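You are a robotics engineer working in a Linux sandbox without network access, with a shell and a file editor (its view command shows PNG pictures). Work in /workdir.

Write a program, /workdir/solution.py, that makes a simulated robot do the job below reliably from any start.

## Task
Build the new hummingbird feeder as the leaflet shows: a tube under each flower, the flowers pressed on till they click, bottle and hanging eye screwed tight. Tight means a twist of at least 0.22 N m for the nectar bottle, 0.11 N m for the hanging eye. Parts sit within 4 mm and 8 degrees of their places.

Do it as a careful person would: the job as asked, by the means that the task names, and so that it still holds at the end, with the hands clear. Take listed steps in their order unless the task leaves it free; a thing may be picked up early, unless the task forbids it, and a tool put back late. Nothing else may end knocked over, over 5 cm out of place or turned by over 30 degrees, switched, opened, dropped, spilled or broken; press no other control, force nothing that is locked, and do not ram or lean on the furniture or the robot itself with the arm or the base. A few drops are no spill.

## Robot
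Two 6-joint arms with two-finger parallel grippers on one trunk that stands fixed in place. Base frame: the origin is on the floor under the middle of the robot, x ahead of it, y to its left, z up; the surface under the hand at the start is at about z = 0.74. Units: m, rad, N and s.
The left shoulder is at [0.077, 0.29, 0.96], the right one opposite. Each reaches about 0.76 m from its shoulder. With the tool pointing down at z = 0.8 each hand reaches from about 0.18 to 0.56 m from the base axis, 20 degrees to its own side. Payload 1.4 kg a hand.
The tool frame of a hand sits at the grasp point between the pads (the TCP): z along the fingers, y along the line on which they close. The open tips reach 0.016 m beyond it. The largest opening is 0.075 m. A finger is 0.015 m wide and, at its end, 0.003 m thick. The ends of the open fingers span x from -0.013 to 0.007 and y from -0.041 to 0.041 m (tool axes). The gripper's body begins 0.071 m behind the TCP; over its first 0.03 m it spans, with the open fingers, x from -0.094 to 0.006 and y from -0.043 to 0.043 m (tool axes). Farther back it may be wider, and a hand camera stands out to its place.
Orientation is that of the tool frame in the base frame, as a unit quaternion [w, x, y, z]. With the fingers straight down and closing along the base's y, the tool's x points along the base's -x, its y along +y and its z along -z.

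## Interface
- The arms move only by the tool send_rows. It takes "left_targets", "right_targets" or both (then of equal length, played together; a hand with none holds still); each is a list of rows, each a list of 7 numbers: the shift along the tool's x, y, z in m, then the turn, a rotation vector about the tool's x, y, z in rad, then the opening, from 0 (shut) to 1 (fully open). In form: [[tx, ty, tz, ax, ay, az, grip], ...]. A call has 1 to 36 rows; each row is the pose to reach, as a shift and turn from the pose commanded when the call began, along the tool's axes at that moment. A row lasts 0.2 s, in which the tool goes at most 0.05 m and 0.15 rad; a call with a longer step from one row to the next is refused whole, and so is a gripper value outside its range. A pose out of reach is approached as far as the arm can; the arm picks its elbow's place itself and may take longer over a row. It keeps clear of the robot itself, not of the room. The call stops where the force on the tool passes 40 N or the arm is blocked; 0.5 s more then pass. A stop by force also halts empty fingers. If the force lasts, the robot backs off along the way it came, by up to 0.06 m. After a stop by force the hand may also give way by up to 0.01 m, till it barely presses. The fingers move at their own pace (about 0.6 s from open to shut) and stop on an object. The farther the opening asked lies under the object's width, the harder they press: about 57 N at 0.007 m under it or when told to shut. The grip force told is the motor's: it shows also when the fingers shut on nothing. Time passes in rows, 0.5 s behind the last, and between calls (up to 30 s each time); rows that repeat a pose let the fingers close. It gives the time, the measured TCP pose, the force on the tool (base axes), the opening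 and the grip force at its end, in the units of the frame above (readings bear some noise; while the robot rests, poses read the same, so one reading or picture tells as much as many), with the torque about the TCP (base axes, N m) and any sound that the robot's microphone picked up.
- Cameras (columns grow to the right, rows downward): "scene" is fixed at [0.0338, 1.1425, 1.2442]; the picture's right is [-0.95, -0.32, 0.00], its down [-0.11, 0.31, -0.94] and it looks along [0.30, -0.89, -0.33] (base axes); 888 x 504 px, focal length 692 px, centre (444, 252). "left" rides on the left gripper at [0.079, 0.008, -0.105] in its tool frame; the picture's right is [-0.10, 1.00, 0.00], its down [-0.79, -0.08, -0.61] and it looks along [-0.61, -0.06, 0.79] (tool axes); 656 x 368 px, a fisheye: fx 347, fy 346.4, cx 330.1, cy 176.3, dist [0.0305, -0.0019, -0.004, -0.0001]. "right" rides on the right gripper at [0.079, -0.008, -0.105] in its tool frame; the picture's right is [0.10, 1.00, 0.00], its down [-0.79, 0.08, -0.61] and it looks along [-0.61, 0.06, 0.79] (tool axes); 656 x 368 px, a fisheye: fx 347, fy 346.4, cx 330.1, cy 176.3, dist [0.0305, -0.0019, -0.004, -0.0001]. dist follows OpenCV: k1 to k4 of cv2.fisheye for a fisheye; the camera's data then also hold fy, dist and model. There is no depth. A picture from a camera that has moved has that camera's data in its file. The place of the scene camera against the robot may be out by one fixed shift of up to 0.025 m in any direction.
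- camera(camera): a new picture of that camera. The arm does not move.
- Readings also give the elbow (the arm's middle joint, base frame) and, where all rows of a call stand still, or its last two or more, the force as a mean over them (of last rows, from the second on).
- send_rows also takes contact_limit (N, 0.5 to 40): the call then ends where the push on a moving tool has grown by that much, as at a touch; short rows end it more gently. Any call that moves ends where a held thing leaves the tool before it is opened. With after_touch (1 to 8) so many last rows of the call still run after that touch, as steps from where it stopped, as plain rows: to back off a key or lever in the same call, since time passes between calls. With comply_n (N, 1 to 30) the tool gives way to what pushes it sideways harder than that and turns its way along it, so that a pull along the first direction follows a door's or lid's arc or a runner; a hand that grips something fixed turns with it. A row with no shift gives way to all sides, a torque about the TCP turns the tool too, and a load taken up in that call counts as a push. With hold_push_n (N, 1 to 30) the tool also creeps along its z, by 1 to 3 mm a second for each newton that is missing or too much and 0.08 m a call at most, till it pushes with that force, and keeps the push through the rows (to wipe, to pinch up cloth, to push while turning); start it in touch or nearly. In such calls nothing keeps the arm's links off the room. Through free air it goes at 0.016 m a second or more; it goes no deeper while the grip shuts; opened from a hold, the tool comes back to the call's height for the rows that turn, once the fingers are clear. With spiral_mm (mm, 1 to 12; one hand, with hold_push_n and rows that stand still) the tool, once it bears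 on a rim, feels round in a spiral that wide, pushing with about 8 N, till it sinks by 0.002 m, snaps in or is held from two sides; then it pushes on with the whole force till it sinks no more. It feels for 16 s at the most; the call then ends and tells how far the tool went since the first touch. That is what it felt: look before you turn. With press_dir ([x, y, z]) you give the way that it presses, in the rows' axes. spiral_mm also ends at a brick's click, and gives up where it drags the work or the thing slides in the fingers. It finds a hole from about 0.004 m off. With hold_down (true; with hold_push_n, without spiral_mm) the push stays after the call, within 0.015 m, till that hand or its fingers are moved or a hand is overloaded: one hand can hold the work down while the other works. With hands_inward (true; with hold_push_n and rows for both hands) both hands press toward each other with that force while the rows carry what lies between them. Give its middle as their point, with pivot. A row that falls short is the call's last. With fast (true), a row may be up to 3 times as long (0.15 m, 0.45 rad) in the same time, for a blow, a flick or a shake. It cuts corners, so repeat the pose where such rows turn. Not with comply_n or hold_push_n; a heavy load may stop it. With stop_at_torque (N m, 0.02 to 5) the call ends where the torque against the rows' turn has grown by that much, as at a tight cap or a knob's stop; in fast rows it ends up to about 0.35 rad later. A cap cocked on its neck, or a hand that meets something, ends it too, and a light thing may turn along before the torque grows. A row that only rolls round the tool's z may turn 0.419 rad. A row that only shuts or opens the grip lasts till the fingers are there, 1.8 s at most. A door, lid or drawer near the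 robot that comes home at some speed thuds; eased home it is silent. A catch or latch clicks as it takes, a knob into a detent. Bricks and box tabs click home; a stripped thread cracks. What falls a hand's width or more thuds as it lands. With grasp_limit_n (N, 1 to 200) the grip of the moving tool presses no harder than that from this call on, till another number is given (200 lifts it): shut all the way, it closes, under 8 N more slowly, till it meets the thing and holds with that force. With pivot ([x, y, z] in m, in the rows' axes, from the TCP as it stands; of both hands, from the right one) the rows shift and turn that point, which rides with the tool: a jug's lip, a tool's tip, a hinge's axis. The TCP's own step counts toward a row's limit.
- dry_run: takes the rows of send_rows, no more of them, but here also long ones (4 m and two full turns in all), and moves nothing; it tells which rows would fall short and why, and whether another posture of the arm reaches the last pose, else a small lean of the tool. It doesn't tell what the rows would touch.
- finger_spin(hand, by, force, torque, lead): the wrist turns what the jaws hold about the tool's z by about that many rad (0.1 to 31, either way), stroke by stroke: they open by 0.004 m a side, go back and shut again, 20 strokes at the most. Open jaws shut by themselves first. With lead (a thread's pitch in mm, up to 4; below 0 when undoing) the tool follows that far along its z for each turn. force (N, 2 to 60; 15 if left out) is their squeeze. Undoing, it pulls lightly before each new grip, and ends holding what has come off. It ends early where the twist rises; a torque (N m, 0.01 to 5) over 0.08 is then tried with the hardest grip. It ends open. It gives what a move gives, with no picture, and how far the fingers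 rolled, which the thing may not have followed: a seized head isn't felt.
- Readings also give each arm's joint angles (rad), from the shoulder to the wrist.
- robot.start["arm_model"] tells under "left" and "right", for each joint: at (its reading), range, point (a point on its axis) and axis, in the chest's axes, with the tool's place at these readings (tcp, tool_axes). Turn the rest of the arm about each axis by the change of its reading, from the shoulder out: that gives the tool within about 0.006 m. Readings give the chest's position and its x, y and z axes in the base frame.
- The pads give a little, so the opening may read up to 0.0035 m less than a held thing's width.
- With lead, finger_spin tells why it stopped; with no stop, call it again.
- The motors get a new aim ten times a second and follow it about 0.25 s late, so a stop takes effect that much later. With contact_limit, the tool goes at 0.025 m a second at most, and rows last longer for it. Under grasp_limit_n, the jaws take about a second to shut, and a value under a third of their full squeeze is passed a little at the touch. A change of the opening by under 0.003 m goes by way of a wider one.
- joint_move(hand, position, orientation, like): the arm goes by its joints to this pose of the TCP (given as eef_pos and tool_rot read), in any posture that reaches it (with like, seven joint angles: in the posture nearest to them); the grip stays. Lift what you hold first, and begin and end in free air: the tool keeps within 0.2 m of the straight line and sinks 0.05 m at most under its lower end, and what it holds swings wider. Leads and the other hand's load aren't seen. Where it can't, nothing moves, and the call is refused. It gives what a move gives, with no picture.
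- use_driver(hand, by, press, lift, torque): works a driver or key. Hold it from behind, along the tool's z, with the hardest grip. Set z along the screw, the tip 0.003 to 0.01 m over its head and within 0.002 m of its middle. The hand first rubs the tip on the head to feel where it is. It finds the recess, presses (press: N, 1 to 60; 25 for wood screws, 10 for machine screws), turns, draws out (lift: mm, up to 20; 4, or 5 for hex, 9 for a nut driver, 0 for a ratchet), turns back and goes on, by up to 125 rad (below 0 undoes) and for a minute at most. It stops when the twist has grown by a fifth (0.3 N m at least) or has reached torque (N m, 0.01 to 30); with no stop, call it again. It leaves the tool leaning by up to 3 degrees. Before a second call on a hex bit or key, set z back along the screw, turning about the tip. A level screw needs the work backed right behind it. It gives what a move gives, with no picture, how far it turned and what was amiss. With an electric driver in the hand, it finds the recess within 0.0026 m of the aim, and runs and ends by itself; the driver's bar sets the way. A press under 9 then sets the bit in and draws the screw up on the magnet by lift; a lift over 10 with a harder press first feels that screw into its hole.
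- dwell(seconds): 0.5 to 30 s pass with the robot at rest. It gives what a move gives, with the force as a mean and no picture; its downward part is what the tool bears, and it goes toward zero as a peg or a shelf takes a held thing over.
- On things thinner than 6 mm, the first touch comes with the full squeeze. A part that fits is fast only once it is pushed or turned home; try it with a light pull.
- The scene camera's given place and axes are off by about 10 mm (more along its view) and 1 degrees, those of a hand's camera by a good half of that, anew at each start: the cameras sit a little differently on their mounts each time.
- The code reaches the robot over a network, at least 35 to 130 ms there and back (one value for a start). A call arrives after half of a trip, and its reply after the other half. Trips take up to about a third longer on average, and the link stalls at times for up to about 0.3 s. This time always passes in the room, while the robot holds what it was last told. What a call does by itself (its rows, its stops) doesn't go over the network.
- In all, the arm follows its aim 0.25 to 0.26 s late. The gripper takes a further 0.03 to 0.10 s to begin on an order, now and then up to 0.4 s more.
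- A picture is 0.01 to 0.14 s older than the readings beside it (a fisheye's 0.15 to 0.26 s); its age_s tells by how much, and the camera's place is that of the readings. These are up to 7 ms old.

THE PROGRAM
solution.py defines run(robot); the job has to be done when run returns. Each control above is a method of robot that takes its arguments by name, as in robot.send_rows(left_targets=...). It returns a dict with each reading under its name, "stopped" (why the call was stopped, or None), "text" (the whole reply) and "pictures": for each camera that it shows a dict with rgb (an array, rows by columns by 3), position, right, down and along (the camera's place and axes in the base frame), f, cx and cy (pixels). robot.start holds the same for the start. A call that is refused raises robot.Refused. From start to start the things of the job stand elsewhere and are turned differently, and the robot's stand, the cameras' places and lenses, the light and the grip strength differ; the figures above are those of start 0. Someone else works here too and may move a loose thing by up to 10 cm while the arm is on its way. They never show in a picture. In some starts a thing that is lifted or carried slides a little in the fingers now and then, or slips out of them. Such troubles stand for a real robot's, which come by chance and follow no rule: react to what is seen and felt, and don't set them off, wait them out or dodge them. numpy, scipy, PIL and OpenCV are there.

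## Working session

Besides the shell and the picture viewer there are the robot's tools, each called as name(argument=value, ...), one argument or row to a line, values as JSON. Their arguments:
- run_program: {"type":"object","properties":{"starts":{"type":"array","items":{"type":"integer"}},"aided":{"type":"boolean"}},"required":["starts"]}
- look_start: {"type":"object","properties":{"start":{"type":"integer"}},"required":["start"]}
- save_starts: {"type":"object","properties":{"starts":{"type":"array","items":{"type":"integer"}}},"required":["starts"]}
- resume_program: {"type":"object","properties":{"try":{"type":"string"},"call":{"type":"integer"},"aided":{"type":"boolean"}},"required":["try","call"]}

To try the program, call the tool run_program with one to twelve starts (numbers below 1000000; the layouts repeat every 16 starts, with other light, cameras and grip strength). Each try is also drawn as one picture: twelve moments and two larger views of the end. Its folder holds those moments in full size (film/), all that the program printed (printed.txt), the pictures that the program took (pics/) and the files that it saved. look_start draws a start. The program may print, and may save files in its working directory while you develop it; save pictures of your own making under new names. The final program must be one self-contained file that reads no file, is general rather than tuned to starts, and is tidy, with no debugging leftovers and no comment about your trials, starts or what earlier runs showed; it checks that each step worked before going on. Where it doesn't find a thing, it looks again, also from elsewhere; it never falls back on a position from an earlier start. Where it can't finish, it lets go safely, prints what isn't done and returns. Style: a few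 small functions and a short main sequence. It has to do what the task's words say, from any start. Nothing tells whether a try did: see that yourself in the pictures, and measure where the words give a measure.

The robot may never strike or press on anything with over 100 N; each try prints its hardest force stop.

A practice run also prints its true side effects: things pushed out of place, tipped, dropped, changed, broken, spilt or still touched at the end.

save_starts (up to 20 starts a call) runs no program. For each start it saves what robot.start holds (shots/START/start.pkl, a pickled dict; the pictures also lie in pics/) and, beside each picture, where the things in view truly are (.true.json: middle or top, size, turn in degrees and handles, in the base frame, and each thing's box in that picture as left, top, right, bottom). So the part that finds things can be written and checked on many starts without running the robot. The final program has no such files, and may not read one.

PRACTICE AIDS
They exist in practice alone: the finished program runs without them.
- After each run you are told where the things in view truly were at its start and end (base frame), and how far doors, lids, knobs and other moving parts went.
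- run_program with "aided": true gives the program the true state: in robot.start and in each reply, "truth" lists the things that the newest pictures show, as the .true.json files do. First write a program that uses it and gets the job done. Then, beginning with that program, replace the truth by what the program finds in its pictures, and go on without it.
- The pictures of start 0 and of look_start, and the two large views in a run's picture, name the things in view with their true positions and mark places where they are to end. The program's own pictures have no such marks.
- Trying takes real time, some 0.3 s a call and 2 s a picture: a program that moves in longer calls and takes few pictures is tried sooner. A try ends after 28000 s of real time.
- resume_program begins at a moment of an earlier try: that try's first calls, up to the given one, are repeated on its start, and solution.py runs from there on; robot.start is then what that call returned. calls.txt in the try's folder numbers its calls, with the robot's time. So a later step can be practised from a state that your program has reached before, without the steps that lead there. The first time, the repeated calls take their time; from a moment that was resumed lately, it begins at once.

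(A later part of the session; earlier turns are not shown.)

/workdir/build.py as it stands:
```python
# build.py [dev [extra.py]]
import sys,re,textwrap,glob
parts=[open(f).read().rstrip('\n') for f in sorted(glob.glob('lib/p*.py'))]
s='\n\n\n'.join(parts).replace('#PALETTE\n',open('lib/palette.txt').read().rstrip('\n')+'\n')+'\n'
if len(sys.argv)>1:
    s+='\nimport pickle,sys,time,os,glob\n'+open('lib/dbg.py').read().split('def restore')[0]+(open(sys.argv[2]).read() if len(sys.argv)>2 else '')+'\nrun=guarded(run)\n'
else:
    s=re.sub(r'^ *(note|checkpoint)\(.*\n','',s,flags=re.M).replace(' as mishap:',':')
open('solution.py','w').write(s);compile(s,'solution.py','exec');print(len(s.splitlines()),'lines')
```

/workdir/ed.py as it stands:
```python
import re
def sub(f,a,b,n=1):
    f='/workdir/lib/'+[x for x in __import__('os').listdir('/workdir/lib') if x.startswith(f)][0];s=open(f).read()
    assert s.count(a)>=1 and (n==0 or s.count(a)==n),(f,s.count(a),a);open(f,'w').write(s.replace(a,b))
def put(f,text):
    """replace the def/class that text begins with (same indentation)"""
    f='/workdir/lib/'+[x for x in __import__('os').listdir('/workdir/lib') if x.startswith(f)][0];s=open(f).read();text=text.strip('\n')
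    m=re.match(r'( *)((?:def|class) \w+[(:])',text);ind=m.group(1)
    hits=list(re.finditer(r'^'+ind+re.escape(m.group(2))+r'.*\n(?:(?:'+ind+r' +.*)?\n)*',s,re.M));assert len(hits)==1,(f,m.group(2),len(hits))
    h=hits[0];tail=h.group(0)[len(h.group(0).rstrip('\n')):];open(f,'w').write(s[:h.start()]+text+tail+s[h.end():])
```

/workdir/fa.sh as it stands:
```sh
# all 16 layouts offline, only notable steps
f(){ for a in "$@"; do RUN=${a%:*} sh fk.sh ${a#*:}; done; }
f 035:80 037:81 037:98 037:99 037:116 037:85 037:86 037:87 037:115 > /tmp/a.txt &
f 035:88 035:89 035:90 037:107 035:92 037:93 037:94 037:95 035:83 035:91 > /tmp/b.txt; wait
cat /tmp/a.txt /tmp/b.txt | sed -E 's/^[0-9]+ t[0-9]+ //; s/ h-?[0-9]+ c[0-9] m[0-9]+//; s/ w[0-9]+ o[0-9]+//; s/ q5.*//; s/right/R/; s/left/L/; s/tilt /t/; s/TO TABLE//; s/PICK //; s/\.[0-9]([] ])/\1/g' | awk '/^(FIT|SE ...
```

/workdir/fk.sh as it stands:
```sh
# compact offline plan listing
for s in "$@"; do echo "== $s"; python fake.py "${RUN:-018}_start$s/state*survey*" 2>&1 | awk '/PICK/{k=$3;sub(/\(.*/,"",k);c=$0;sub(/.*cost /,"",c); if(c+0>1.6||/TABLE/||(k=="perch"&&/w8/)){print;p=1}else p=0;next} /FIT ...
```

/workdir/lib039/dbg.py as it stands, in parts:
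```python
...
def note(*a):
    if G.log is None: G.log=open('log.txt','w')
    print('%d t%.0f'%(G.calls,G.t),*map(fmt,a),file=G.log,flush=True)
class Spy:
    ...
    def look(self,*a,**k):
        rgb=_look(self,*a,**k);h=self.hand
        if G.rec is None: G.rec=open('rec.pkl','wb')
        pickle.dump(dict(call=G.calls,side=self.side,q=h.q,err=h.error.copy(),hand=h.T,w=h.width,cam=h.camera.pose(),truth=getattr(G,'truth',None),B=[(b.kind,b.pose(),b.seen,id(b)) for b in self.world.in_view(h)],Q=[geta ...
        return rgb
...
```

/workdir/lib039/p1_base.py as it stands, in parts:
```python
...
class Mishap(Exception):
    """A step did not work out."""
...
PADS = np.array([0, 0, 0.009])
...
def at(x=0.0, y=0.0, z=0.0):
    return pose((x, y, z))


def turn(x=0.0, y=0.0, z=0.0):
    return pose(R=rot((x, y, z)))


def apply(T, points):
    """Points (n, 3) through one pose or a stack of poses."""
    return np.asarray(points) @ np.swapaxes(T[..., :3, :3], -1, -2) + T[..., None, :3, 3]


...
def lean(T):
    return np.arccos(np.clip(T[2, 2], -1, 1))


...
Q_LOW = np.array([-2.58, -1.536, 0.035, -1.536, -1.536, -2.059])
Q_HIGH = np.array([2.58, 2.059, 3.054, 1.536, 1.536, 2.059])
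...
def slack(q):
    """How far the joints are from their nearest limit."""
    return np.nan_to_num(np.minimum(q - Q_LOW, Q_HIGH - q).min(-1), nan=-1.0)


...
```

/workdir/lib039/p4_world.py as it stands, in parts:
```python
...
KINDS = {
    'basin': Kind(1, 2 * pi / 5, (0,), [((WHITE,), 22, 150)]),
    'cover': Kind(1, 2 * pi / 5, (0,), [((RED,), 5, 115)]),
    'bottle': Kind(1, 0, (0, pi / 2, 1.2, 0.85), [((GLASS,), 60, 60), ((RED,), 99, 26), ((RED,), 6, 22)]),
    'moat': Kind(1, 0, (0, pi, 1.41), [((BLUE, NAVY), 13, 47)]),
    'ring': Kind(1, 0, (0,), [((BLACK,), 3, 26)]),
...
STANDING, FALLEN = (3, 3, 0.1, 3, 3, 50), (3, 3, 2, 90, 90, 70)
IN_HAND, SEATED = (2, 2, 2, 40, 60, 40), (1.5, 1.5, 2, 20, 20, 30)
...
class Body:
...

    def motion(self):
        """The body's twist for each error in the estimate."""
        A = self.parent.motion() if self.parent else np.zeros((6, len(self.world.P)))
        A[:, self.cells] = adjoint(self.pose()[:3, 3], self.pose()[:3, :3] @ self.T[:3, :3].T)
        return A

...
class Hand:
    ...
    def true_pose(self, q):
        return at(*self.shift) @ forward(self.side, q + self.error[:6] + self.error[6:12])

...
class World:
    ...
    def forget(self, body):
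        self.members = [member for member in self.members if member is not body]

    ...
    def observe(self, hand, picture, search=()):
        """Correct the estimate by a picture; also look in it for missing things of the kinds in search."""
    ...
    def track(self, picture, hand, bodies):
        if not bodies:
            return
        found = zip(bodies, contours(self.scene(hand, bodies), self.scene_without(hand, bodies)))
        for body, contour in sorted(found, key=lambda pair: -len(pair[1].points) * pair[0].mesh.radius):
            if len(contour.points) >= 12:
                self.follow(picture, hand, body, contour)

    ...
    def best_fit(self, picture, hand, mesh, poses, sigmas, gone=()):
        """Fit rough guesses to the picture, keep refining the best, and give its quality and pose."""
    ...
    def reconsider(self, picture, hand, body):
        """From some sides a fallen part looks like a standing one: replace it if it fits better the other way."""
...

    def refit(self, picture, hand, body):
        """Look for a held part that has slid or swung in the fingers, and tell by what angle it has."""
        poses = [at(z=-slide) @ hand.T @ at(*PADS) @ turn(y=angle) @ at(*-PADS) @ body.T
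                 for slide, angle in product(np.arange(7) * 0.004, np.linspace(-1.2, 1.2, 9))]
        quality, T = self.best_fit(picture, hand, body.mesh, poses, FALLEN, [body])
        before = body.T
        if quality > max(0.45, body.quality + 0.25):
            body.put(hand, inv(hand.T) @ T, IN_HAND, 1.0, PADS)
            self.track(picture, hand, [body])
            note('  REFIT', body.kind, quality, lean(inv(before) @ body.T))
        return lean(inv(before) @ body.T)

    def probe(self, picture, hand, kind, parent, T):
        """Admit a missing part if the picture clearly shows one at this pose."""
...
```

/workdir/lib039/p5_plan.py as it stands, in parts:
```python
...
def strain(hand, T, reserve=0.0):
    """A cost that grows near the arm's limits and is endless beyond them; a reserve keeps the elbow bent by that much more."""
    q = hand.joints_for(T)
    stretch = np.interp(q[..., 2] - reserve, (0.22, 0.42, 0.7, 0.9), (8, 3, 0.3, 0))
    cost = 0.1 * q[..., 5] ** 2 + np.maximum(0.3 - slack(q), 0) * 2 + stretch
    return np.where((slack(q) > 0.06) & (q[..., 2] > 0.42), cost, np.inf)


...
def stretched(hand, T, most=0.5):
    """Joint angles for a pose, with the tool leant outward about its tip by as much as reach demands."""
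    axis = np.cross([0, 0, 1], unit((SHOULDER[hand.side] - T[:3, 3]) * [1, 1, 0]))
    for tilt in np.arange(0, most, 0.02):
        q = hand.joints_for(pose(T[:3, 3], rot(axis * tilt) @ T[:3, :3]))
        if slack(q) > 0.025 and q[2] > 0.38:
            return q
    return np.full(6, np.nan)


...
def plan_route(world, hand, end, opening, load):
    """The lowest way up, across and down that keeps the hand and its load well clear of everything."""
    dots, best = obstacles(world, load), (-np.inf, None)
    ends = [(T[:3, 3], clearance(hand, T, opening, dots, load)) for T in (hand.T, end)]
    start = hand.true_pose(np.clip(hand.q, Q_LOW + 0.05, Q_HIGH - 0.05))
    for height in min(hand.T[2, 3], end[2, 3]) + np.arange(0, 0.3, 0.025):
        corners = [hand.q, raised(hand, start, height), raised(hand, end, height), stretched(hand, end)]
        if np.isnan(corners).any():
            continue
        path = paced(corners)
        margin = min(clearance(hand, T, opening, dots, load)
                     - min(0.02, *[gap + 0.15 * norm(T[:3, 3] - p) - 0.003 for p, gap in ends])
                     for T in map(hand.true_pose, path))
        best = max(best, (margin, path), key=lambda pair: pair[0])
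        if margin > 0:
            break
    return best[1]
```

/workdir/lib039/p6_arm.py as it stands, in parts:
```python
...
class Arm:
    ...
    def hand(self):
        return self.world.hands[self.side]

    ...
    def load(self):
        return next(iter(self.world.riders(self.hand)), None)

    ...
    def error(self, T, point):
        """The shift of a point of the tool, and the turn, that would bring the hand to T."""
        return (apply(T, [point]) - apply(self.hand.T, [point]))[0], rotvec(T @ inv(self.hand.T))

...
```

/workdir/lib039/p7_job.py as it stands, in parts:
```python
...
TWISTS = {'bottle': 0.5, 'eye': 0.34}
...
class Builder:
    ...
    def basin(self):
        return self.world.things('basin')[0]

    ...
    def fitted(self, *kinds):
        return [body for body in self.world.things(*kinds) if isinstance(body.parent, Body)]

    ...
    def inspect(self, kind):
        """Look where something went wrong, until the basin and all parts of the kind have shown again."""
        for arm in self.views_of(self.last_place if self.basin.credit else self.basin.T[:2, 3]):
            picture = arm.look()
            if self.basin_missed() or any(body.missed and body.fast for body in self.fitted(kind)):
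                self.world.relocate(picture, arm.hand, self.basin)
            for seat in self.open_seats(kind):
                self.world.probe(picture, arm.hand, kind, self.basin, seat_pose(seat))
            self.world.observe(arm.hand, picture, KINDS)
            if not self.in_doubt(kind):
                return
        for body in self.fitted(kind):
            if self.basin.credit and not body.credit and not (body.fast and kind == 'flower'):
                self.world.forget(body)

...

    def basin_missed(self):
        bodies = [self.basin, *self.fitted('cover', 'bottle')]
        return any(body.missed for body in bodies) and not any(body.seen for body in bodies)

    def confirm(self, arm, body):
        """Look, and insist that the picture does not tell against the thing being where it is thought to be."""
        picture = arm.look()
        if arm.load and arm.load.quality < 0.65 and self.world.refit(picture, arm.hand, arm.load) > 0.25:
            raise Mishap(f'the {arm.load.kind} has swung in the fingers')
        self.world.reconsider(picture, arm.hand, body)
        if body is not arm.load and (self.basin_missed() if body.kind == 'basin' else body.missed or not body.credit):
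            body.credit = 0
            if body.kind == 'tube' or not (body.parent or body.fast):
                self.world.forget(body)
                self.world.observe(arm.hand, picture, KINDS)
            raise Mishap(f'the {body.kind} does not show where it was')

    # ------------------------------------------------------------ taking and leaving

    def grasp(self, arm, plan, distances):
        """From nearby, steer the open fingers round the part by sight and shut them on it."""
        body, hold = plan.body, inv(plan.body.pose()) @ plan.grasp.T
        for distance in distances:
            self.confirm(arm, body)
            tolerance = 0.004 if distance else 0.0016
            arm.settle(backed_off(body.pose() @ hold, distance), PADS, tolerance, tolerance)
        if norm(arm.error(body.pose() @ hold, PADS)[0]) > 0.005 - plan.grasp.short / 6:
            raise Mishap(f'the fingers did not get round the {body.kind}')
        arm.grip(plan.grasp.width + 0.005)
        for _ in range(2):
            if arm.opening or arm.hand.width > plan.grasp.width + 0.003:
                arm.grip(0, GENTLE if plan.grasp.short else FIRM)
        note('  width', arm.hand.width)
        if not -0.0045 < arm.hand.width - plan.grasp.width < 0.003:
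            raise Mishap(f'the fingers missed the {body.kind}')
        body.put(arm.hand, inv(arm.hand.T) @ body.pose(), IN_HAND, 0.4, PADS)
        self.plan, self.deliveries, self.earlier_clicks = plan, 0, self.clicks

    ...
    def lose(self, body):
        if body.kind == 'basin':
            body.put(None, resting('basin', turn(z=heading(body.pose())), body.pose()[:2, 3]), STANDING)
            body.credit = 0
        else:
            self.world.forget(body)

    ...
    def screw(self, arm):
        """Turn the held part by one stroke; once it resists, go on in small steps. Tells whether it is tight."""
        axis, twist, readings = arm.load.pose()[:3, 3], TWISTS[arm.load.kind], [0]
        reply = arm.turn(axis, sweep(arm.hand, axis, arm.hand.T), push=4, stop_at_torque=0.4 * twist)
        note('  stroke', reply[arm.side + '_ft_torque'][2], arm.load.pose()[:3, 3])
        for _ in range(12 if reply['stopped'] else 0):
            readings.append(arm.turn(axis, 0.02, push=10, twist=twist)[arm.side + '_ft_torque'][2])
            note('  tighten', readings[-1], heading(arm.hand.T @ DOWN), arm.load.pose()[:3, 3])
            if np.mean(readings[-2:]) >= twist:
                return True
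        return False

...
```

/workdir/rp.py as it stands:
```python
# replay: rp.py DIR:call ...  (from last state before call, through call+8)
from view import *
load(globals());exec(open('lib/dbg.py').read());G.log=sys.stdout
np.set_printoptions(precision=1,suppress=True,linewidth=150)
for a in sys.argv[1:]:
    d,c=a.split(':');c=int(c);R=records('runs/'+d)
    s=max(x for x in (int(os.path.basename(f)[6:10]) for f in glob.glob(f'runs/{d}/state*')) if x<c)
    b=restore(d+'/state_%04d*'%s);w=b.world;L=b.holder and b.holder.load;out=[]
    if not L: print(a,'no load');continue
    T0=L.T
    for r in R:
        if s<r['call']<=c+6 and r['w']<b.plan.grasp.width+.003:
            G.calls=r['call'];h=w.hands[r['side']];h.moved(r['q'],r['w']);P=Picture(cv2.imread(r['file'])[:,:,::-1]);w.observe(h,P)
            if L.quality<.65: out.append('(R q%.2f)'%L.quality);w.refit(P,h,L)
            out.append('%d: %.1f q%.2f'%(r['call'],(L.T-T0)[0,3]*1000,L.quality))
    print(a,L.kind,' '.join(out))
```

```bash
cd /workdir && sh fa.sh > /tmp/fa_before.txt 2>&1; cat > e1.py <<'EOF'
from ed import *
sub('p4','''    def motion(self):
        J, A = jacobian''','''    def slack(self, q):
        """How far the joints are from their limits, as they read and as they truly stand."""
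        return np.minimum(slack(q), slack(q + self.error[:6]))

    def motion(self):
        J, A = jacobian''')
sub('p5','''np.maximum(0.3 - slack(q), 0) * 2 + stretch
    return np.where((slack(q) > 0.06)''','''np.maximum(0.3 - hand.slack(q), 0) * 2 + stretch
    return np.where((hand.slack(q) > 0.06)''')
sub('p5','if slack(q) > 0.025 and q[2] > 0.38','if hand.slack(q) > 0.025 and q[2] > 0.38')
sub('p5','start = hand.true_pose(np.clip(hand.q, Q_LOW + 0.05, Q_HIGH - 0.05))','''reserve = 0.05 + abs(hand.error[:6])
    start = hand.true_pose(np.clip(hand.q, Q_LOW + reserve, Q_HIGH - reserve))''')
sub('p7','''            if np.mean(readings[-2:]) >= twist:
                return True
        return False''','''            if np.mean(readings[-2:]) >= twist or strain(arm.hand, arm.hand.T) > 2:
                break
        return np.mean(readings[-2:]) >= twist''')
EOF
python e1.py; sh fa.sh > /tmp/fa_after.txt 2>&1; diff /tmp/fa_before.txt /tmp/fa_after.txt | cut -c1-150 | head -90; grep -n "slack" lib/p*.py
```

```text
21,22c21
< perch(423 -254 765 l0) L t53 cost 6  > FIT [422 151] L t53 r391 q3 1.65
< basin(400 50 772 l0) L t7 cost 5  > SET [390 45] lean 0 L t7 r416 q3 1.49
---
> basin(400 50 772 l0) L t7 cost 6  > SET [390 45] lean 0 L t7 r417 q3 1.51
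70,73c69
< bottle(345 -217 766 l89) L t-21 cost 3  > SET [365 -235] lean 0 L t68 r607 q3 1.58
< SELF 11 travel set_down
< SELF 4 move release
< SELF 4 travel park
---
> bottle(345 -217 766 l89) R t21 cost 3  > SET [290 -205] lean 0 R t-68 r245 q3 2.23
lib/p1_base.py:135:def slack(q):
lib/p4_world.py:139:    def slack(self, q):
lib/p4_world.py:141:        return np.minimum(slack(q), slack(q + self.error[:6]))
lib/p5_plan.py:92:    if T[0, 3] < 0.33 and slack(hand.joints_for(T)) > 0:
lib/p5_plan.py:146:    cost = 0.1 * q[..., 5] ** 2 + np.maximum(0.3 - hand.slack(q), 0) * 2 + stretch
lib/p5_plan.py:147:    return np.where((hand.slack(q) > 0.06) & (q[..., 2] > 0.42), cost, np.inf)
lib/p5_plan.py:200:    if best[1] is None or slack(stretched(hand, backed_off(grasp.T, 0.045))) < 0:
lib/p5_plan.py:299:        if hand.slack(q) > 0.025 and q[2] > 0.38:
lib/p5_plan.py:316:        if slack(q) > 0 and q[2] > min(0.38 + 6 * (height - T[2, 3]), 0.7):
lib/p6_arm.py:103:        if slack(q) > 0:
lib/p7_job.py:147:            if slack(q) > 0.03 and clearance(arm.hand, arm.hand.true_pose(q), NARROW, obstacles(self.world)) > 0.012:
```

```bash
cd /workdir && cat > e2.py <<'EOF'
from ed import *
put('p7','''
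    def confirm(self, arm, body):
        """Look, and insist that the picture does not tell against the thing being where it is thought to be."""
        picture = arm.look()
        if arm.load and arm.load.quality < 0.65 and self.world.refit(picture, arm.hand, arm.load) > 0.25:
            raise Mishap(f'the {arm.load.kind} has swung in the fingers')
        self.world.reconsider(picture, arm.hand, body)
        if body is not arm.load and not self.shows(body):
            body.credit = 0
            fell_off = body.kind == 'tube' or (body.kind in TWISTS and not body.fast and not self.basin_missed())
            if fell_off or not (body.parent or body.fast):
                self.world.forget(body)
                self.world.observe(arm.hand, picture, KINDS)
            raise Mishap(f'the {body.kind} does not show where it was')
''')
put('p7','''
    def basin_missed(self):
        bodies = [self.basin, *self.fitted('cover', 'bottle', 'moat')]
        return any(body.missed for body in bodies) and not any(body.seen for body in bodies)

    def shows(self, body):
        """Whether the last picture bears the thing out; of a part on its thread, little may show."""
        if body.kind == 'basin':
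            return not self.basin_missed()
        if body.kind in TWISTS and body.parent:
            return body.seen or (body.quality > 0.2 and not self.basin_missed())
        return body.credit and not body.missed
''')
sub('p7','''if self.basin.credit and not body.credit and not (body.fast and kind == 'flower'):''','''if self.basin.credit and not body.credit and not (kind in TWISTS or (body.fast and kind == 'flower')):''')
sub('p7','''            raise Mishap(f'the fingers missed the {body.kind}')''','''            if body.missed and not body.fast:
                self.lose(body)
            raise Mishap(f'the fingers missed the {body.kind}')''')
put('p4','''
    def refit(self, picture, hand, body):
        """Look for a held part that has slid or swung in the fingers, and tell by what angle it has."""
        poses = [at(z=-slide) @ hand.T @ at(*PADS) @ turn(y=angle) @ at(*-PADS) @ body.T
                 for slide, angle in product(np.arange(7) * 0.004, np.linspace(-1.2, 1.2, 9))]
        quality, T = self.best_fit(picture, hand, body.mesh, poses, FALLEN, [body])
        before, better = body.T, quality > max(0.85 if body.seen else 0.45, body.quality + 0.25)
        if better and norm((apply(inv(hand.T) @ T, body.mesh.dots) - PADS)[:, ::2], axis=1).min() < 0.012:
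            body.put(hand, inv(hand.T) @ T, IN_HAND, 1.0, PADS)
            self.track(picture, hand, [body])
            note('  REFIT', body.kind, quality, lean(inv(before) @ body.T))
        return lean(inv(before) @ body.T)
''')
EOF
python e2.py; python rp.py 038_start104:194 038_start105:134 038_start123:95 2>&1 | cut -c1-250; grep -h REFIT runs/03[5789]*/log.txt | head -20; grep -n "dots" lib/p2_shapes.py
```

```text
038_start104:194 tube 193: 0.1 q0.66 194: 0.2 q0.69 199: 0.1 q0.91
038_start105:134 tube 131: -0.1 q0.85 133: -0.1 q0.86 134: -0.2 q0.87 140: -0.2 q0.86
94 t0   REFIT tube 918.7 91.2
038_start123:95 tube (R q0.59) 94: -6.9 q0.92 95: -6.7 q0.93 98: -6.7 q0.87 101: -6.6 q0.91
194 t301   REFIT tube 748.3 300.4
199 t312   REFIT tube 701.1 946.1
134 t197   REFIT tube 776.7 185.4
271 t419   REFIT tube 796.5 256.2
95 t160   REFIT tube 922.8 83.4
516 t757   REFIT perch 794.9 877.5
521 t768   REFIT perch 694.9 956.8
92:    """Coloured quads, the edges between them, and dots spread over the surface."""
114:        dots = (q[quad, 0] * u + q[quad, 1] * (1 - u)) * v + (q[quad, 3] * u + q[quad, 2] * (1 - u)) * (1 - v)
115:        thinned = np.sort(np.unique(dots // min(0.005, self.radius / 6), axis=0, return_index=True)[1])
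116:        self.dots, self.dot_quads = dots[thinned], quad[thinned]
```

```bash
cd /workdir && python build.py && python -m pyflakes solution.py 2>&1 | head; grep -n -i -E "note|checkpoint|start [0-9]|trial|debug|print\(|open\(" solution.py | head -20; awk 'length>135' solution.py | wc -l; cat lib/p2_shapes.py lib/p3_camera.py; head -c 900 lib/palette.txt
```

```text
2042 lines
python3.13: No module named pyflakes
2037:        print(f'Cannot go on: {reason}.')
2042:    print(f'Not done: {", ".join(left)}.' if left else 'The feeder is built.')
1
# ---------------------------------------------------------------- shapes (drawn in mm)

TABLE, WHITE, RED, YELLOW, GREEN, BLACK, BLUE, NAVY, BRASS, WOOD, GREY, GLASS, STEEL, SHADE, HIDDEN = range(15)
FIVE = [turn(z=k * 2 * pi / 5) for k in range(5)]


def arc(r, start=0.0, end=2 * pi, n=24):
    a = np.linspace(start, end, n, endpoint=abs(end - start) < 2 * pi)
    return np.c_[np.cos(a), np.sin(a)] * np.reshape(r, (-1, 1))


def rect(x0, x1, half):
    return np.array([[x0, -half], [x1, -half], [x1, half], [x0, half]], float)


def loft(colours, levels, T=np.eye(4)):
    """A surface through (outline, height) levels, with one colour or one for each band."""
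    rings = np.array([np.c_[outline, np.full(len(outline), z)] for outline, z in levels])
    return np.broadcast_to(colours, len(levels) - 1), apply(T, rings)


def lathe(colours, profile, T=np.eye(4), n=24):
    return loft(colours, [(arc(r, n=n), z) for r, z in profile], T)


def slab(colour, outline, bottom, top, T=np.eye(4), hole=None):
    """A prism, with a dark hole in its top if one is given."""
    middle = outline * 0 + (outline if hole is None else hole).mean(0)
    levels = [(middle, bottom), (outline, bottom), (outline, top)]
    if hole is None:
        return loft(colour, levels + [(middle, top)], T)
    return loft([colour] * 3 + [SHADE], levels + [(hole, top), (middle, top)], T)


def basin_pieces():
    lip = np.vstack([arc(77.5, 0.16, 1.097, 8), arc(73.5, 1.097, 0.16, 8)])
    return [lathe([SHADE, SHADE, WHITE, WHITE, WHITE, WHITE],
                  [(0, 0), (60, 0), (72.6, 13), (78, 28), (65.8, 28), (60, 5), (0, 5)], n=50),
            slab(WHITE, arc(9), 0, 65),
            *[slab(WHITE, rect(68, 112.7, 10.9), 0, 20.5, T, rect(100.4, 107.3, 6.5)) for T in FIVE],
            *[slab(WHITE, lip, 28, 34, T) for T in FIVE]]


def cover_pieces():
    edge = np.array([[30], [45], [58]]) * [np.cos(pi / 5), -np.sin(pi / 5)]
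    half = np.vstack([[[15, -1]], arc(15, -pi / 5, 0, 1), edge, arc(71.4, -pi / 5, -0.136, 5), [[79.3, -9.7]]])
    sector = np.vstack([half, [[79.3, 0]], half[::-1] * [1, -1]])
    hole = unit(sector - [50, 0]) * 5 + [50, 0]
    return [slab(RED, sector, 0, 3, T, hole) for T in FIVE] + [slab(RED, arc(18.8), 0, 22, hole=arc(10.5))]


def flower_pieces():
    a = wrap(np.arange(40) * pi / 20, 2 * pi / 5)
    petals = arc(9.2 * np.cos(a) + np.sqrt(6.8 ** 2 - (9.2 * np.sin(a)) ** 2), n=40)
    rings = [(arc(r, n=40), z) for r, z in ((0, 0), (7.5, 0), (11.2, 0), (11.2, 12.5))]
    return [loft([SHADE] + [YELLOW] * 5 + [RED],
                 rings + [(petals, 12.5), (petals, 18), (arc(3.8, n=40), 18), (petals * 0, 18.5)])]


def finger_pieces(sign):
    levels = [(-60, -90, 2, 25.74), (-47.88, -69.91, 1.8, 22.76), (-11.38, -29.31, 0.85, 7.58),
              (1.96, -17.19, 0.06, 5.18), (15.59, -5.05, 0.07, 2.77), (15.59, 6, 1, 1)]
    return [loft(GREY, [(np.array([[back, inner], [6, inner], [6, outer], [back, inner + 1]])[::sign] * [1, sign], z)
                        for z, back, inner, outer in levels])]


PIECES = {
    'basin': basin_pieces(),
    'cover': cover_pieces(),
    'flower': flower_pieces(),
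    'tube': [lathe(WHITE, [(0, 0), (2.8, 0), (4.45, 1.8), (4.45, 20), (7.15, 20.5), (7.15, 31.5), (0, 31.7)], n=20)],
    'perch': [slab(GREEN, rect(-2.5, 2.5, 6.15), 0, 36),
              slab(GREEN, arc(3.85, n=16), -28, 28, at(z=37.4) @ turn(x=pi / 2))],
    'ring': [lathe(BLACK, [(14, 0), (17.9, 0), (17.9, 6.8), (10.25, 6.8), (10.25, 0), (14, 0)])],
    'bottle': [lathe([RED] * 3 + [GLASS] * 4 + [RED] * 2 + [STEEL] * 2,
                     [(0, 0), (16, 0), (16, 14), (15.4, 14), (28, 33), (28, 91.5), (22, 97.5), (19.5, 97.5),
                      (19.5, 100), (2.8, 100), (2.8, 134.5), (0, 134.5)])],
    'moat': [lathe([BLUE, NAVY, BLUE, NAVY, NAVY, NAVY, BLUE, NAVY],
                   [(3.7, 0), (22.1, 0), (25.8, 23.4), (22.3, 23.4), (19, 3), (6.9, 3), (6.9, 26.5), (3.7, 26.5), (3.7, 0)])],
    'eye': [lathe(BRASS, [(0, 0), (7.4, 0), (7.4, 12), (0, 12)], n=16),
            lathe(BRASS, np.vstack([arc(2.5, n=10), arc(2.5, n=10)[:2]]) + [11.6, 0], at(z=26.3) @ turn(x=pi / 2))],
    'rack': [slab(WOOD, rect(-22, 22, 115.6), 0, 17.5)],
    'board': [slab(WOOD, rect(-34.8, 34.8, 74.3), 0, 11)],
    'finger': finger_pieces(1),
    'thumb': finger_pieces(-1),
    'palm': [slab(HIDDEN, rect(-94, 9, 70), -100, -56)],
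    'plate': [slab(HIDDEN, rect(0, 166, 460), 810, 865)],
}


class Mesh:
    """Coloured quads, the edges between them, and dots spread over the surface."""

    def __init__(self, pieces):
        corners, quads, colours, edges = [], [], [], []
        for colour, rings in pieces:
            levels, n = rings.shape[:2]
            a = sum(map(len, corners)) + np.arange(levels * n).reshape(-1, n)
            f = sum(map(len, quads)) + np.arange((levels - 1) * n).reshape(-1, n)
            b = np.roll(a, -1, 1)
            corners.append(rings.reshape(-1, 3) * MM)
            quads.append(np.stack([a[:-1], b[:-1], b[1:], a[1:]], -1).reshape(-1, 4))
            colours.append(np.repeat(colour, n))
            edges.append(np.stack([a[1:-1], b[1:-1], f[:-1], f[1:]], -1).reshape(-1, 4))
            edges.append(np.stack([a[:-1], a[1:], np.roll(f, 1, 1), f], -1).reshape(-1, 4))
        self.corners, self.quads, self.colours, self.edges = map(np.concatenate, (corners, quads, colours, edges))
        q = self.corners[self.quads]
        self.normals, self.centres = np.cross(q[:, 2] - q[:, 0], q[:, 3] - q[:, 1]), q.mean(1)
        self.middle = (self.corners.min(0) + self.corners.max(0)) / 2 * [0, 0, 1]
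        self.radius, self.girth = norm(self.corners - self.middle, axis=1).max(), norm(self.corners[:, :2], axis=1).max()
        area, rng = norm(self.normals, axis=1), np.random.default_rng(0)
        quad = rng.choice(len(q), 20000, p=area / area.sum())
        u, v = np.clip(rng.uniform(-0.15, 1.15, (2, len(quad), 1)), 0, 1)
        dots = (q[quad, 0] * u + q[quad, 1] * (1 - u)) * v + (q[quad, 3] * u + q[quad, 2] * (1 - u)) * (1 - v)
        thinned = np.sort(np.unique(dots // min(0.005, self.radius / 6), axis=0, return_index=True)[1])
        self.dots, self.dot_quads = dots[thinned], quad[thinned]

    def facing(self, T):
        """Which quads face a camera that sees the mesh at pose T."""
        return ((self.centres + T[:3, 3] @ T[:3, :3]) * self.normals).sum(1) < -1e-15

    def cast(self, T, rays):
        """Depth and colour where the camera's rays meet the mesh."""
        depth, colour = np.full(len(rays), np.inf), np.zeros(len(rays))
        V = apply(T, self.corners)
        axis = unit(V.mean(0))
        near, front = np.flatnonzero(rays @ axis >= (unit(V) @ axis).min()), self.facing(T)
        if len(near) and front.any():
            a, b, c = V[np.vstack([self.quads[front][:, :3], self.quads[front][:, [0, 2, 3]]])].transpose(1, 0, 2)
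            sides = np.cross([b, c, a], [c, a, b])
            volume = (a * sides[0]).sum(1)
            real = volume < -1e-15
            u, v, w = rays[near].astype('f') @ (sides[:, real] / volume[real, None]).astype('f').transpose(0, 2, 1)
            nearness = (u + v + w) * (np.minimum(np.minimum(u, v), w) >= -1e-3)
            depth[near] = 1 / np.maximum(nearness.max(1), 1e-9)
            colour[near] = np.tile(self.colours[front], 2)[real][nearness.argmax(1)]
        return depth, colour

    def contour(self, T):
        """Evenly spread points on silhouettes and colour borders, and the edges' directions there."""
        front, (i, j, f, g) = self.facing(T), self.edges.T
        chosen = (front[f] != front[g]) | (front[f] & (self.colours[f] != self.colours[g]))
        a, b = self.corners[i[chosen]], self.corners[j[chosen]]
        ends = np.r_[0, np.cumsum(np.minimum(norm(project(apply(T, a)) - project(apply(T, b)), axis=1), 300))]
        step = np.clip(np.sqrt(ends[-1]) / 7, 2, 8)
        where = np.interp(np.arange(step / 2, ends[-1], step), ends, np.arange(len(ends)))
        a, b = a[where.astype(int)], b[where.astype(int)]
        return a + (b - a) * (where % 1)[:, None], unit(b - a)


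MESH = {kind: Mesh(pieces) for kind, pieces in PIECES.items()}
# ---------------------------------------------------------------- pictures

SIZE, CENTRE, FOCAL = np.array([656, 368]), np.array([330.1, 176.3]), np.array([347.0, 346.4])
FISHEYE = np.poly1d([-0.0001, -0.004, -0.0019, 0.0305, 1])
MOUNT = {side: at(0.0795, 0.008 * sign, -0.1055) @ turn(z=0.098 * sign) @ turn(y=-0.6585) @ turn(z=pi / 2)
         for side, sign in (('left', 1), ('right', -1))}

# Colours relative to the table's: mean (redness, blueness, brightness) and the lower triangle of the spread.
PALETTE = [
#PALETTE
]
SHADES_LOW, SHADES_STEP, SHADES = np.array([-2.8, -3.6, -2.2]), np.array([0.1, 0.1, 0.12]), (62, 62, 28)
# By how many pixels a whole outline may show shifted (right, down) or swollen.
EDGE_BIAS = np.array([0.2, 0.2, 0.8])
Contour = namedtuple('Contour', 'points normals inside outside')
Match = namedtuple('Match', 'twist weight pull edges coloured_edges')


def project(points):
    r = np.maximum(np.hypot(points[..., 0], points[..., 1]), 1e-9)
    angle = np.minimum(np.arctan2(r, points[..., 2]), 1.6)
    return points[..., :2] * (angle * FISHEYE(angle ** 2) / r)[..., None] * FOCAL + CENTRE


def pixel_rays(pixels):
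    m = (pixels - CENTRE) / FOCAL
    angle = r = norm(m, axis=-1, keepdims=True)
    for _ in range(4):
        angle = r / FISHEYE(angle ** 2)
    return np.concatenate([unit(m) * np.sin(angle), np.cos(angle)], -1)


def sample(image, pixels):
    return cv2.remap(image, pixels.astype('f'), None, cv2.INTER_LINEAR, borderMode=cv2.BORDER_REPLICATE)


def fall(strips):
    """How much each strip's values drop across each of its places but the three at either end."""
    return np.lib.stride_tricks.sliding_window_view(strips, 7, 1) @ [0.25, 0.4, 0.35, 0, -0.35, -0.4, -0.25]


def in_frame(pixels, border=4):
    return ((pixels > border) & (pixels < SIZE - 1 - border)).all(-1)


def colour_densities():
    """How likely each shade is under each colour."""
    shades = np.indices(SHADES).reshape(3, -1).T * SHADES_STEP + SHADES_LOW
    density = np.zeros((HIDDEN + 1, len(shades)), 'f')
    for colour, mean, triangle in PALETTE:
        spread = np.zeros((3, 3))
        spread[np.tril_indices(3)] = triangle
        distance = (((shades - mean) @ inv(spread).T) ** 2).sum(1)
        density[colour] += (1 + distance / 12) ** -7.5 / spread.diagonal().prod()
    return density


DENSITY = colour_densities()


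def relative_shades(light):
    """Redness, blueness and brightness of each pixel against the table around it."""
    small = cv2.resize(light, None, fx=1 / 8, fy=1 / 8, interpolation=cv2.INTER_NEAREST)
    red, green, blue = small.transpose(2, 0, 1)
    table = (blue - red > 0.085) & (blue - red < 0.6) & (blue > green + 0.02) & (green > np.percentile(green, 75) - 0.4)
    weighted = np.dstack([small, np.ones_like(red)]) * (table[..., None] + np.float32(1e-4))
    around = cv2.GaussianBlur(weighted, (0, 0), 8) + 0.3 * weighted.mean((0, 1))
    red, green, blue = cv2.split(light - cv2.resize(around[..., :3] / around[..., 3:], tuple(SIZE)))
    return np.arcsinh((red - green) / 0.15), np.arcsinh((blue - green) / 0.15), np.maximum(np.maximum(red, green), blue)


class Picture:
    """A hand camera's picture, with the means to find outlines of known colours in it."""

    def __init__(self, rgb):
        self.rgb = np.asarray(rgb, 'f')
        self.light = np.log(cv2.GaussianBlur(self.rgb, (0, 0), 0.6) + 8)
        cells = [((plane - low) / step + 0.5).astype(int)
                 for plane, low, step in zip(relative_shades(self.light), SHADES_LOW, SHADES_STEP)]
        self.shade = np.ravel_multi_index(cells, SHADES, mode='clip')

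    def belief(self, pixels, colour, rival):
        """How surely the pixels have the colour rather than the rival's or the table's."""
        x, y = np.moveaxis(np.clip(pixels + 0.5, 0, SIZE - 1).astype(int), -1, 0)
        shade = self.shade[y, x]
        own = DENSITY[colour, shade]
        return own / (own + DENSITY[rival, shade] + 0.3 * DENSITY[TABLE, shade] + 0.03)

    def mask(self, colours, odds):
        """Where one of the colours is that many times as likely as any other."""
        own, other = DENSITY[list(colours)].max(0), np.delete(DENSITY, colours, 0).max(0)
        return ((own > odds * other) & (own > DENSITY[TABLE] * (TABLE not in colours) + 0.03))[self.shade].astype(np.uint8)

    def likeness(self, mesh, T):
        """How well the colours agree where each of the poses T would show the mesh."""
        dots, quads = apply(T, mesh.dots[:200]), mesh.dot_quads[:200]
        front = (mesh.normals[quads] @ T[:, :3, :3].transpose(0, 2, 1) * dots).sum(2) < 0
        colours = mesh.colours[quads]
        weight = front / np.sqrt(np.bincount(colours)[colours])
        return (self.belief(project(dots), colours, WHITE * (colours != WHITE)) * weight).sum(1) / weight.sum(1)

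    def edge_offsets(self, pixels, contour, reach):
        """How far along its normal the true edge lies from each pixel, how sharp it is, and whether its colours are right."""
        normals, steps = contour.normals[:, None], np.arange(-reach - 3, reach + 4)
        where = pixels[:, None] + normals * steps[:, None]
        drop = fall(self.belief(where, contour.inside[:, None], contour.outside[:, None]))
        best = (drop + 0.4 * np.tanh(4 * norm(fall(sample(self.light, where)), axis=2)) - 0.03 * abs(steps[3:-3])).argmax(1)
        offsets, fine = steps[3 + best].astype(float), np.arange(-2.5, 2.6, 0.5)
        for _ in range(2):
            strip = sample(self.rgb, pixels[:, None] + normals * (offsets[:, None] + fine)[..., None])
            change = strip[:, -3:].mean(1) - strip[:, :3].mean(1)
            slope = np.maximum((np.diff(strip, axis=1) * change[:, None]).sum(2), 0) ** 2 + 1e-9
            offsets += slope @ (fine[1:] - 0.25) / slope.sum(1)
        contrast = (norm(change, axis=1) + 1.5 * change.std(1)) / norm(strip.mean(1), axis=1)
        return offsets, np.clip(contrast * 10 - 0.6, 0, 1), drop.max(1) > 0.35

    def seek(self, pixels, flow, contour, root):
        """The twist, among many drawn from the expected spread, that lays the contour best on its colours."""
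        some = slice(None, None, len(pixels) // 60 + 1)
        pixels, flow, (_, normals, inside, outside) = pixels[some], flow[some] @ root, (a[some] for a in contour)
        spread = np.sqrt((flow ** 2).sum((1, 2)).mean())
        draws = np.random.default_rng(0).normal(size=(int(np.clip(8 * spread ** 2, 60, 900)), 6))
        best, draws[0] = np.zeros(6), 0
        for tries in (draws * 1.3, draws[:150] * 0.4, draws[:100] * 0.15):
            tries = tries + best
            moved = pixels + (flow @ tries.T).transpose(2, 0, 1)
            within, beyond = moved - 2 * normals, moved + 2 * normals
            score = self.belief(within, inside, outside) - self.belief(beyond, inside, outside)
            score += 0.4 * np.tanh(4 * norm(sample(self.light, within) - sample(self.light, beyond), axis=2))
            best = tries[(score.mean(1) - 0.004 * (tries ** 2).sum(1)).argmax()]
        return root @ best

    def match(self, contour, T, camera, covariance):
        """Fit the contour of a body at pose T to the picture, and tell what share of it then lies on edges.

        Twists are about the base's origin.
        """
        points, view = apply(T, contour.points), inv(camera)
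        pixels = project(apply(view, points))
        flow = np.stack([project(apply(view, points + d)) - pixels for d in np.eye(3) * 1e-6], -1) / 1e-6
        flow = np.concatenate([flow, -flow @ skew(points)], -1)
        J = np.c_[(flow * contour.normals[..., None]).sum(1), contour.normals, np.ones(len(points))]
        values, vectors = np.linalg.eigh(covariance)
        twist = self.seek(pixels, flow, contour, vectors * np.sqrt(np.maximum(values, 0)))
        for reach, sigma in ((5, 2.0), (3, 1.0), (2, 0.6)):
            offsets, sharp, coloured = self.edge_offsets(pixels + flow @ twist, contour, reach)
            weights = sharp * (0.3 + 0.7 * coloured) / (sigma ** 2 + offsets ** 2) / (1.5 + len(points) / 100)
            H, g = J.T @ (J * weights[:, None]), J.T @ (weights * (offsets + J[:, :6] @ twist))
            common = H[:6, 6:] @ inv(H[6:, 6:] + np.diag(EDGE_BIAS ** -2))
            weight, pull = H[:6, :6] - common @ H[6:, :6], g[:6] - common @ g[6:]
            twist = covariance @ np.linalg.solve(np.eye(6) + weight @ covariance, pull)
        hits = sharp * np.exp(-(offsets / 1.5) ** 2)
        return Match(twist, weight, pull, np.mean(hits), np.mean(hits * coloured))


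def cast(scene, pixels):
    """Index of the nearest (mesh, pose) under each pixel, its depth and its colour."""
    rays = pixel_rays(pixels)
    hits = np.array([mesh.cast(T, rays) for mesh, T in scene])
    nearest = hits[:, 0].argmin(0)
    depth, colour = hits[nearest, :, np.arange(len(rays))].T
    return np.where(depth < 9, nearest, -1), depth, np.where(depth < 9, colour, TABLE).astype(int)


def telling(contour):
    """Whether enough of an outline shows, from enough sides, to tell what the thing is."""
    return len(contour.points) >= 16 and norm(contour.normals.mean(0)) < 0.5


def contours(wanted, others=()):
    """The visible contour of each wanted (mesh, pose in the camera), in the mesh's frame."""
    samples = []
    for k, (mesh, T) in enumerate(wanted):
        points, along = mesh.contour(T)
        keep = in_frame(project(apply(T, points)))
        samples.append((np.full(keep.sum(), k), points[keep], apply(T, points[keep]), along[keep] @ T[:3, :3].T))
    owner, points, seen, along = map(np.concatenate, zip(*samples))
    pixels, distance = project(seen), norm(seen, axis=1)
    normals = unit(project(seen + along * 1e-5) - pixels)[:, ::-1] * [1, -1]
    probes = np.vstack([pixels + normals * step for step in (-2, -0.3, 0.3, 2)])
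    body, depth, colour = (a.reshape(4, -1) for a in cast([*wanted, *others], probes))
    own = (body[1:3] == owner) & (abs(depth[1:3] - distance) < 0.008) & (colour[1:3] < SHADE)
    flip = own[1] & ~own[0]
    normals[flip], colour[:, flip] = -normals[flip], colour[::-1, flip]
    good = (own.any(0) & (colour[0] == colour[1]) & (colour[2] == colour[3]) & (colour[1] != colour[2])
            & (colour[2] != HIDDEN) & (depth[1:3].min(0) > distance - 0.008))
    return [Contour(*(a[good & (owner == k)] for a in (points, normals, colour[0], colour[3])))
            for k in range(len(wanted))]
    (TABLE, (0.08, -0.06, -0.14), (0.18, -0.11, 0.15, -0.01, -0.01, 0.17)),
    (WHITE, (0.7, -0.64, -0.04), (0.15, -0.12, 0.14, 0.04, 0.01, 0.19)),
    (WHITE, (0.8, -0.72, 0.42), (0.11, -0.06, 0.11, 0.04, -0.01, 0.15)),
    (RED, (2.59, -0.94, 0.32), (0.14, -0.11, 0.15, 0.03, -0.03, 0.1)),
    (YELLOW, (1.36, -2.6, 0.38), (0.17, -0.04, 0.22, -0.08, -0.09, 0.19)),
    (GREEN, (-1.13, -2.0, -0.15), (0.29, 0.05, 0.17, -0.08, 0.05, 0.17)),
    (BLACK, (0.71, -0.5, -0.74), (0.16, -0.12, 0.15, 0.07, -0.03, 0.2)),
    (BLUE, (-1.0, 1.1, -0.05), (0.35, -0.2, 0.16, 0.0, 0.0, 0.15)),
    (NAVY, (-1.22, 1.31, -0.6), (0.35, -0.2, 0.16, 0.0, 0.0, 0.25)),
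    (BRASS, (1.39, -2.18, 0.0), (0.16, -0.13, 0.18, 0.05, -0.06, 0.25)),
    (WOOD, (1.4, -1.66, 0.17), (0.16, -0.07, 0.18, 0.0, -0.06, 0.22)),
    (GREY, (0.79, -0.44, -0.49), (0.22, -0.16, 0.18, 0.08, -0.01, 0.2)),
    (GLASS, (0.66, -0.53, 0.39)
```

```bash
cd /workdir && rm -rf lib040 && cp -r lib lib040 && python build.py dev
```

```text
2150 lines
```

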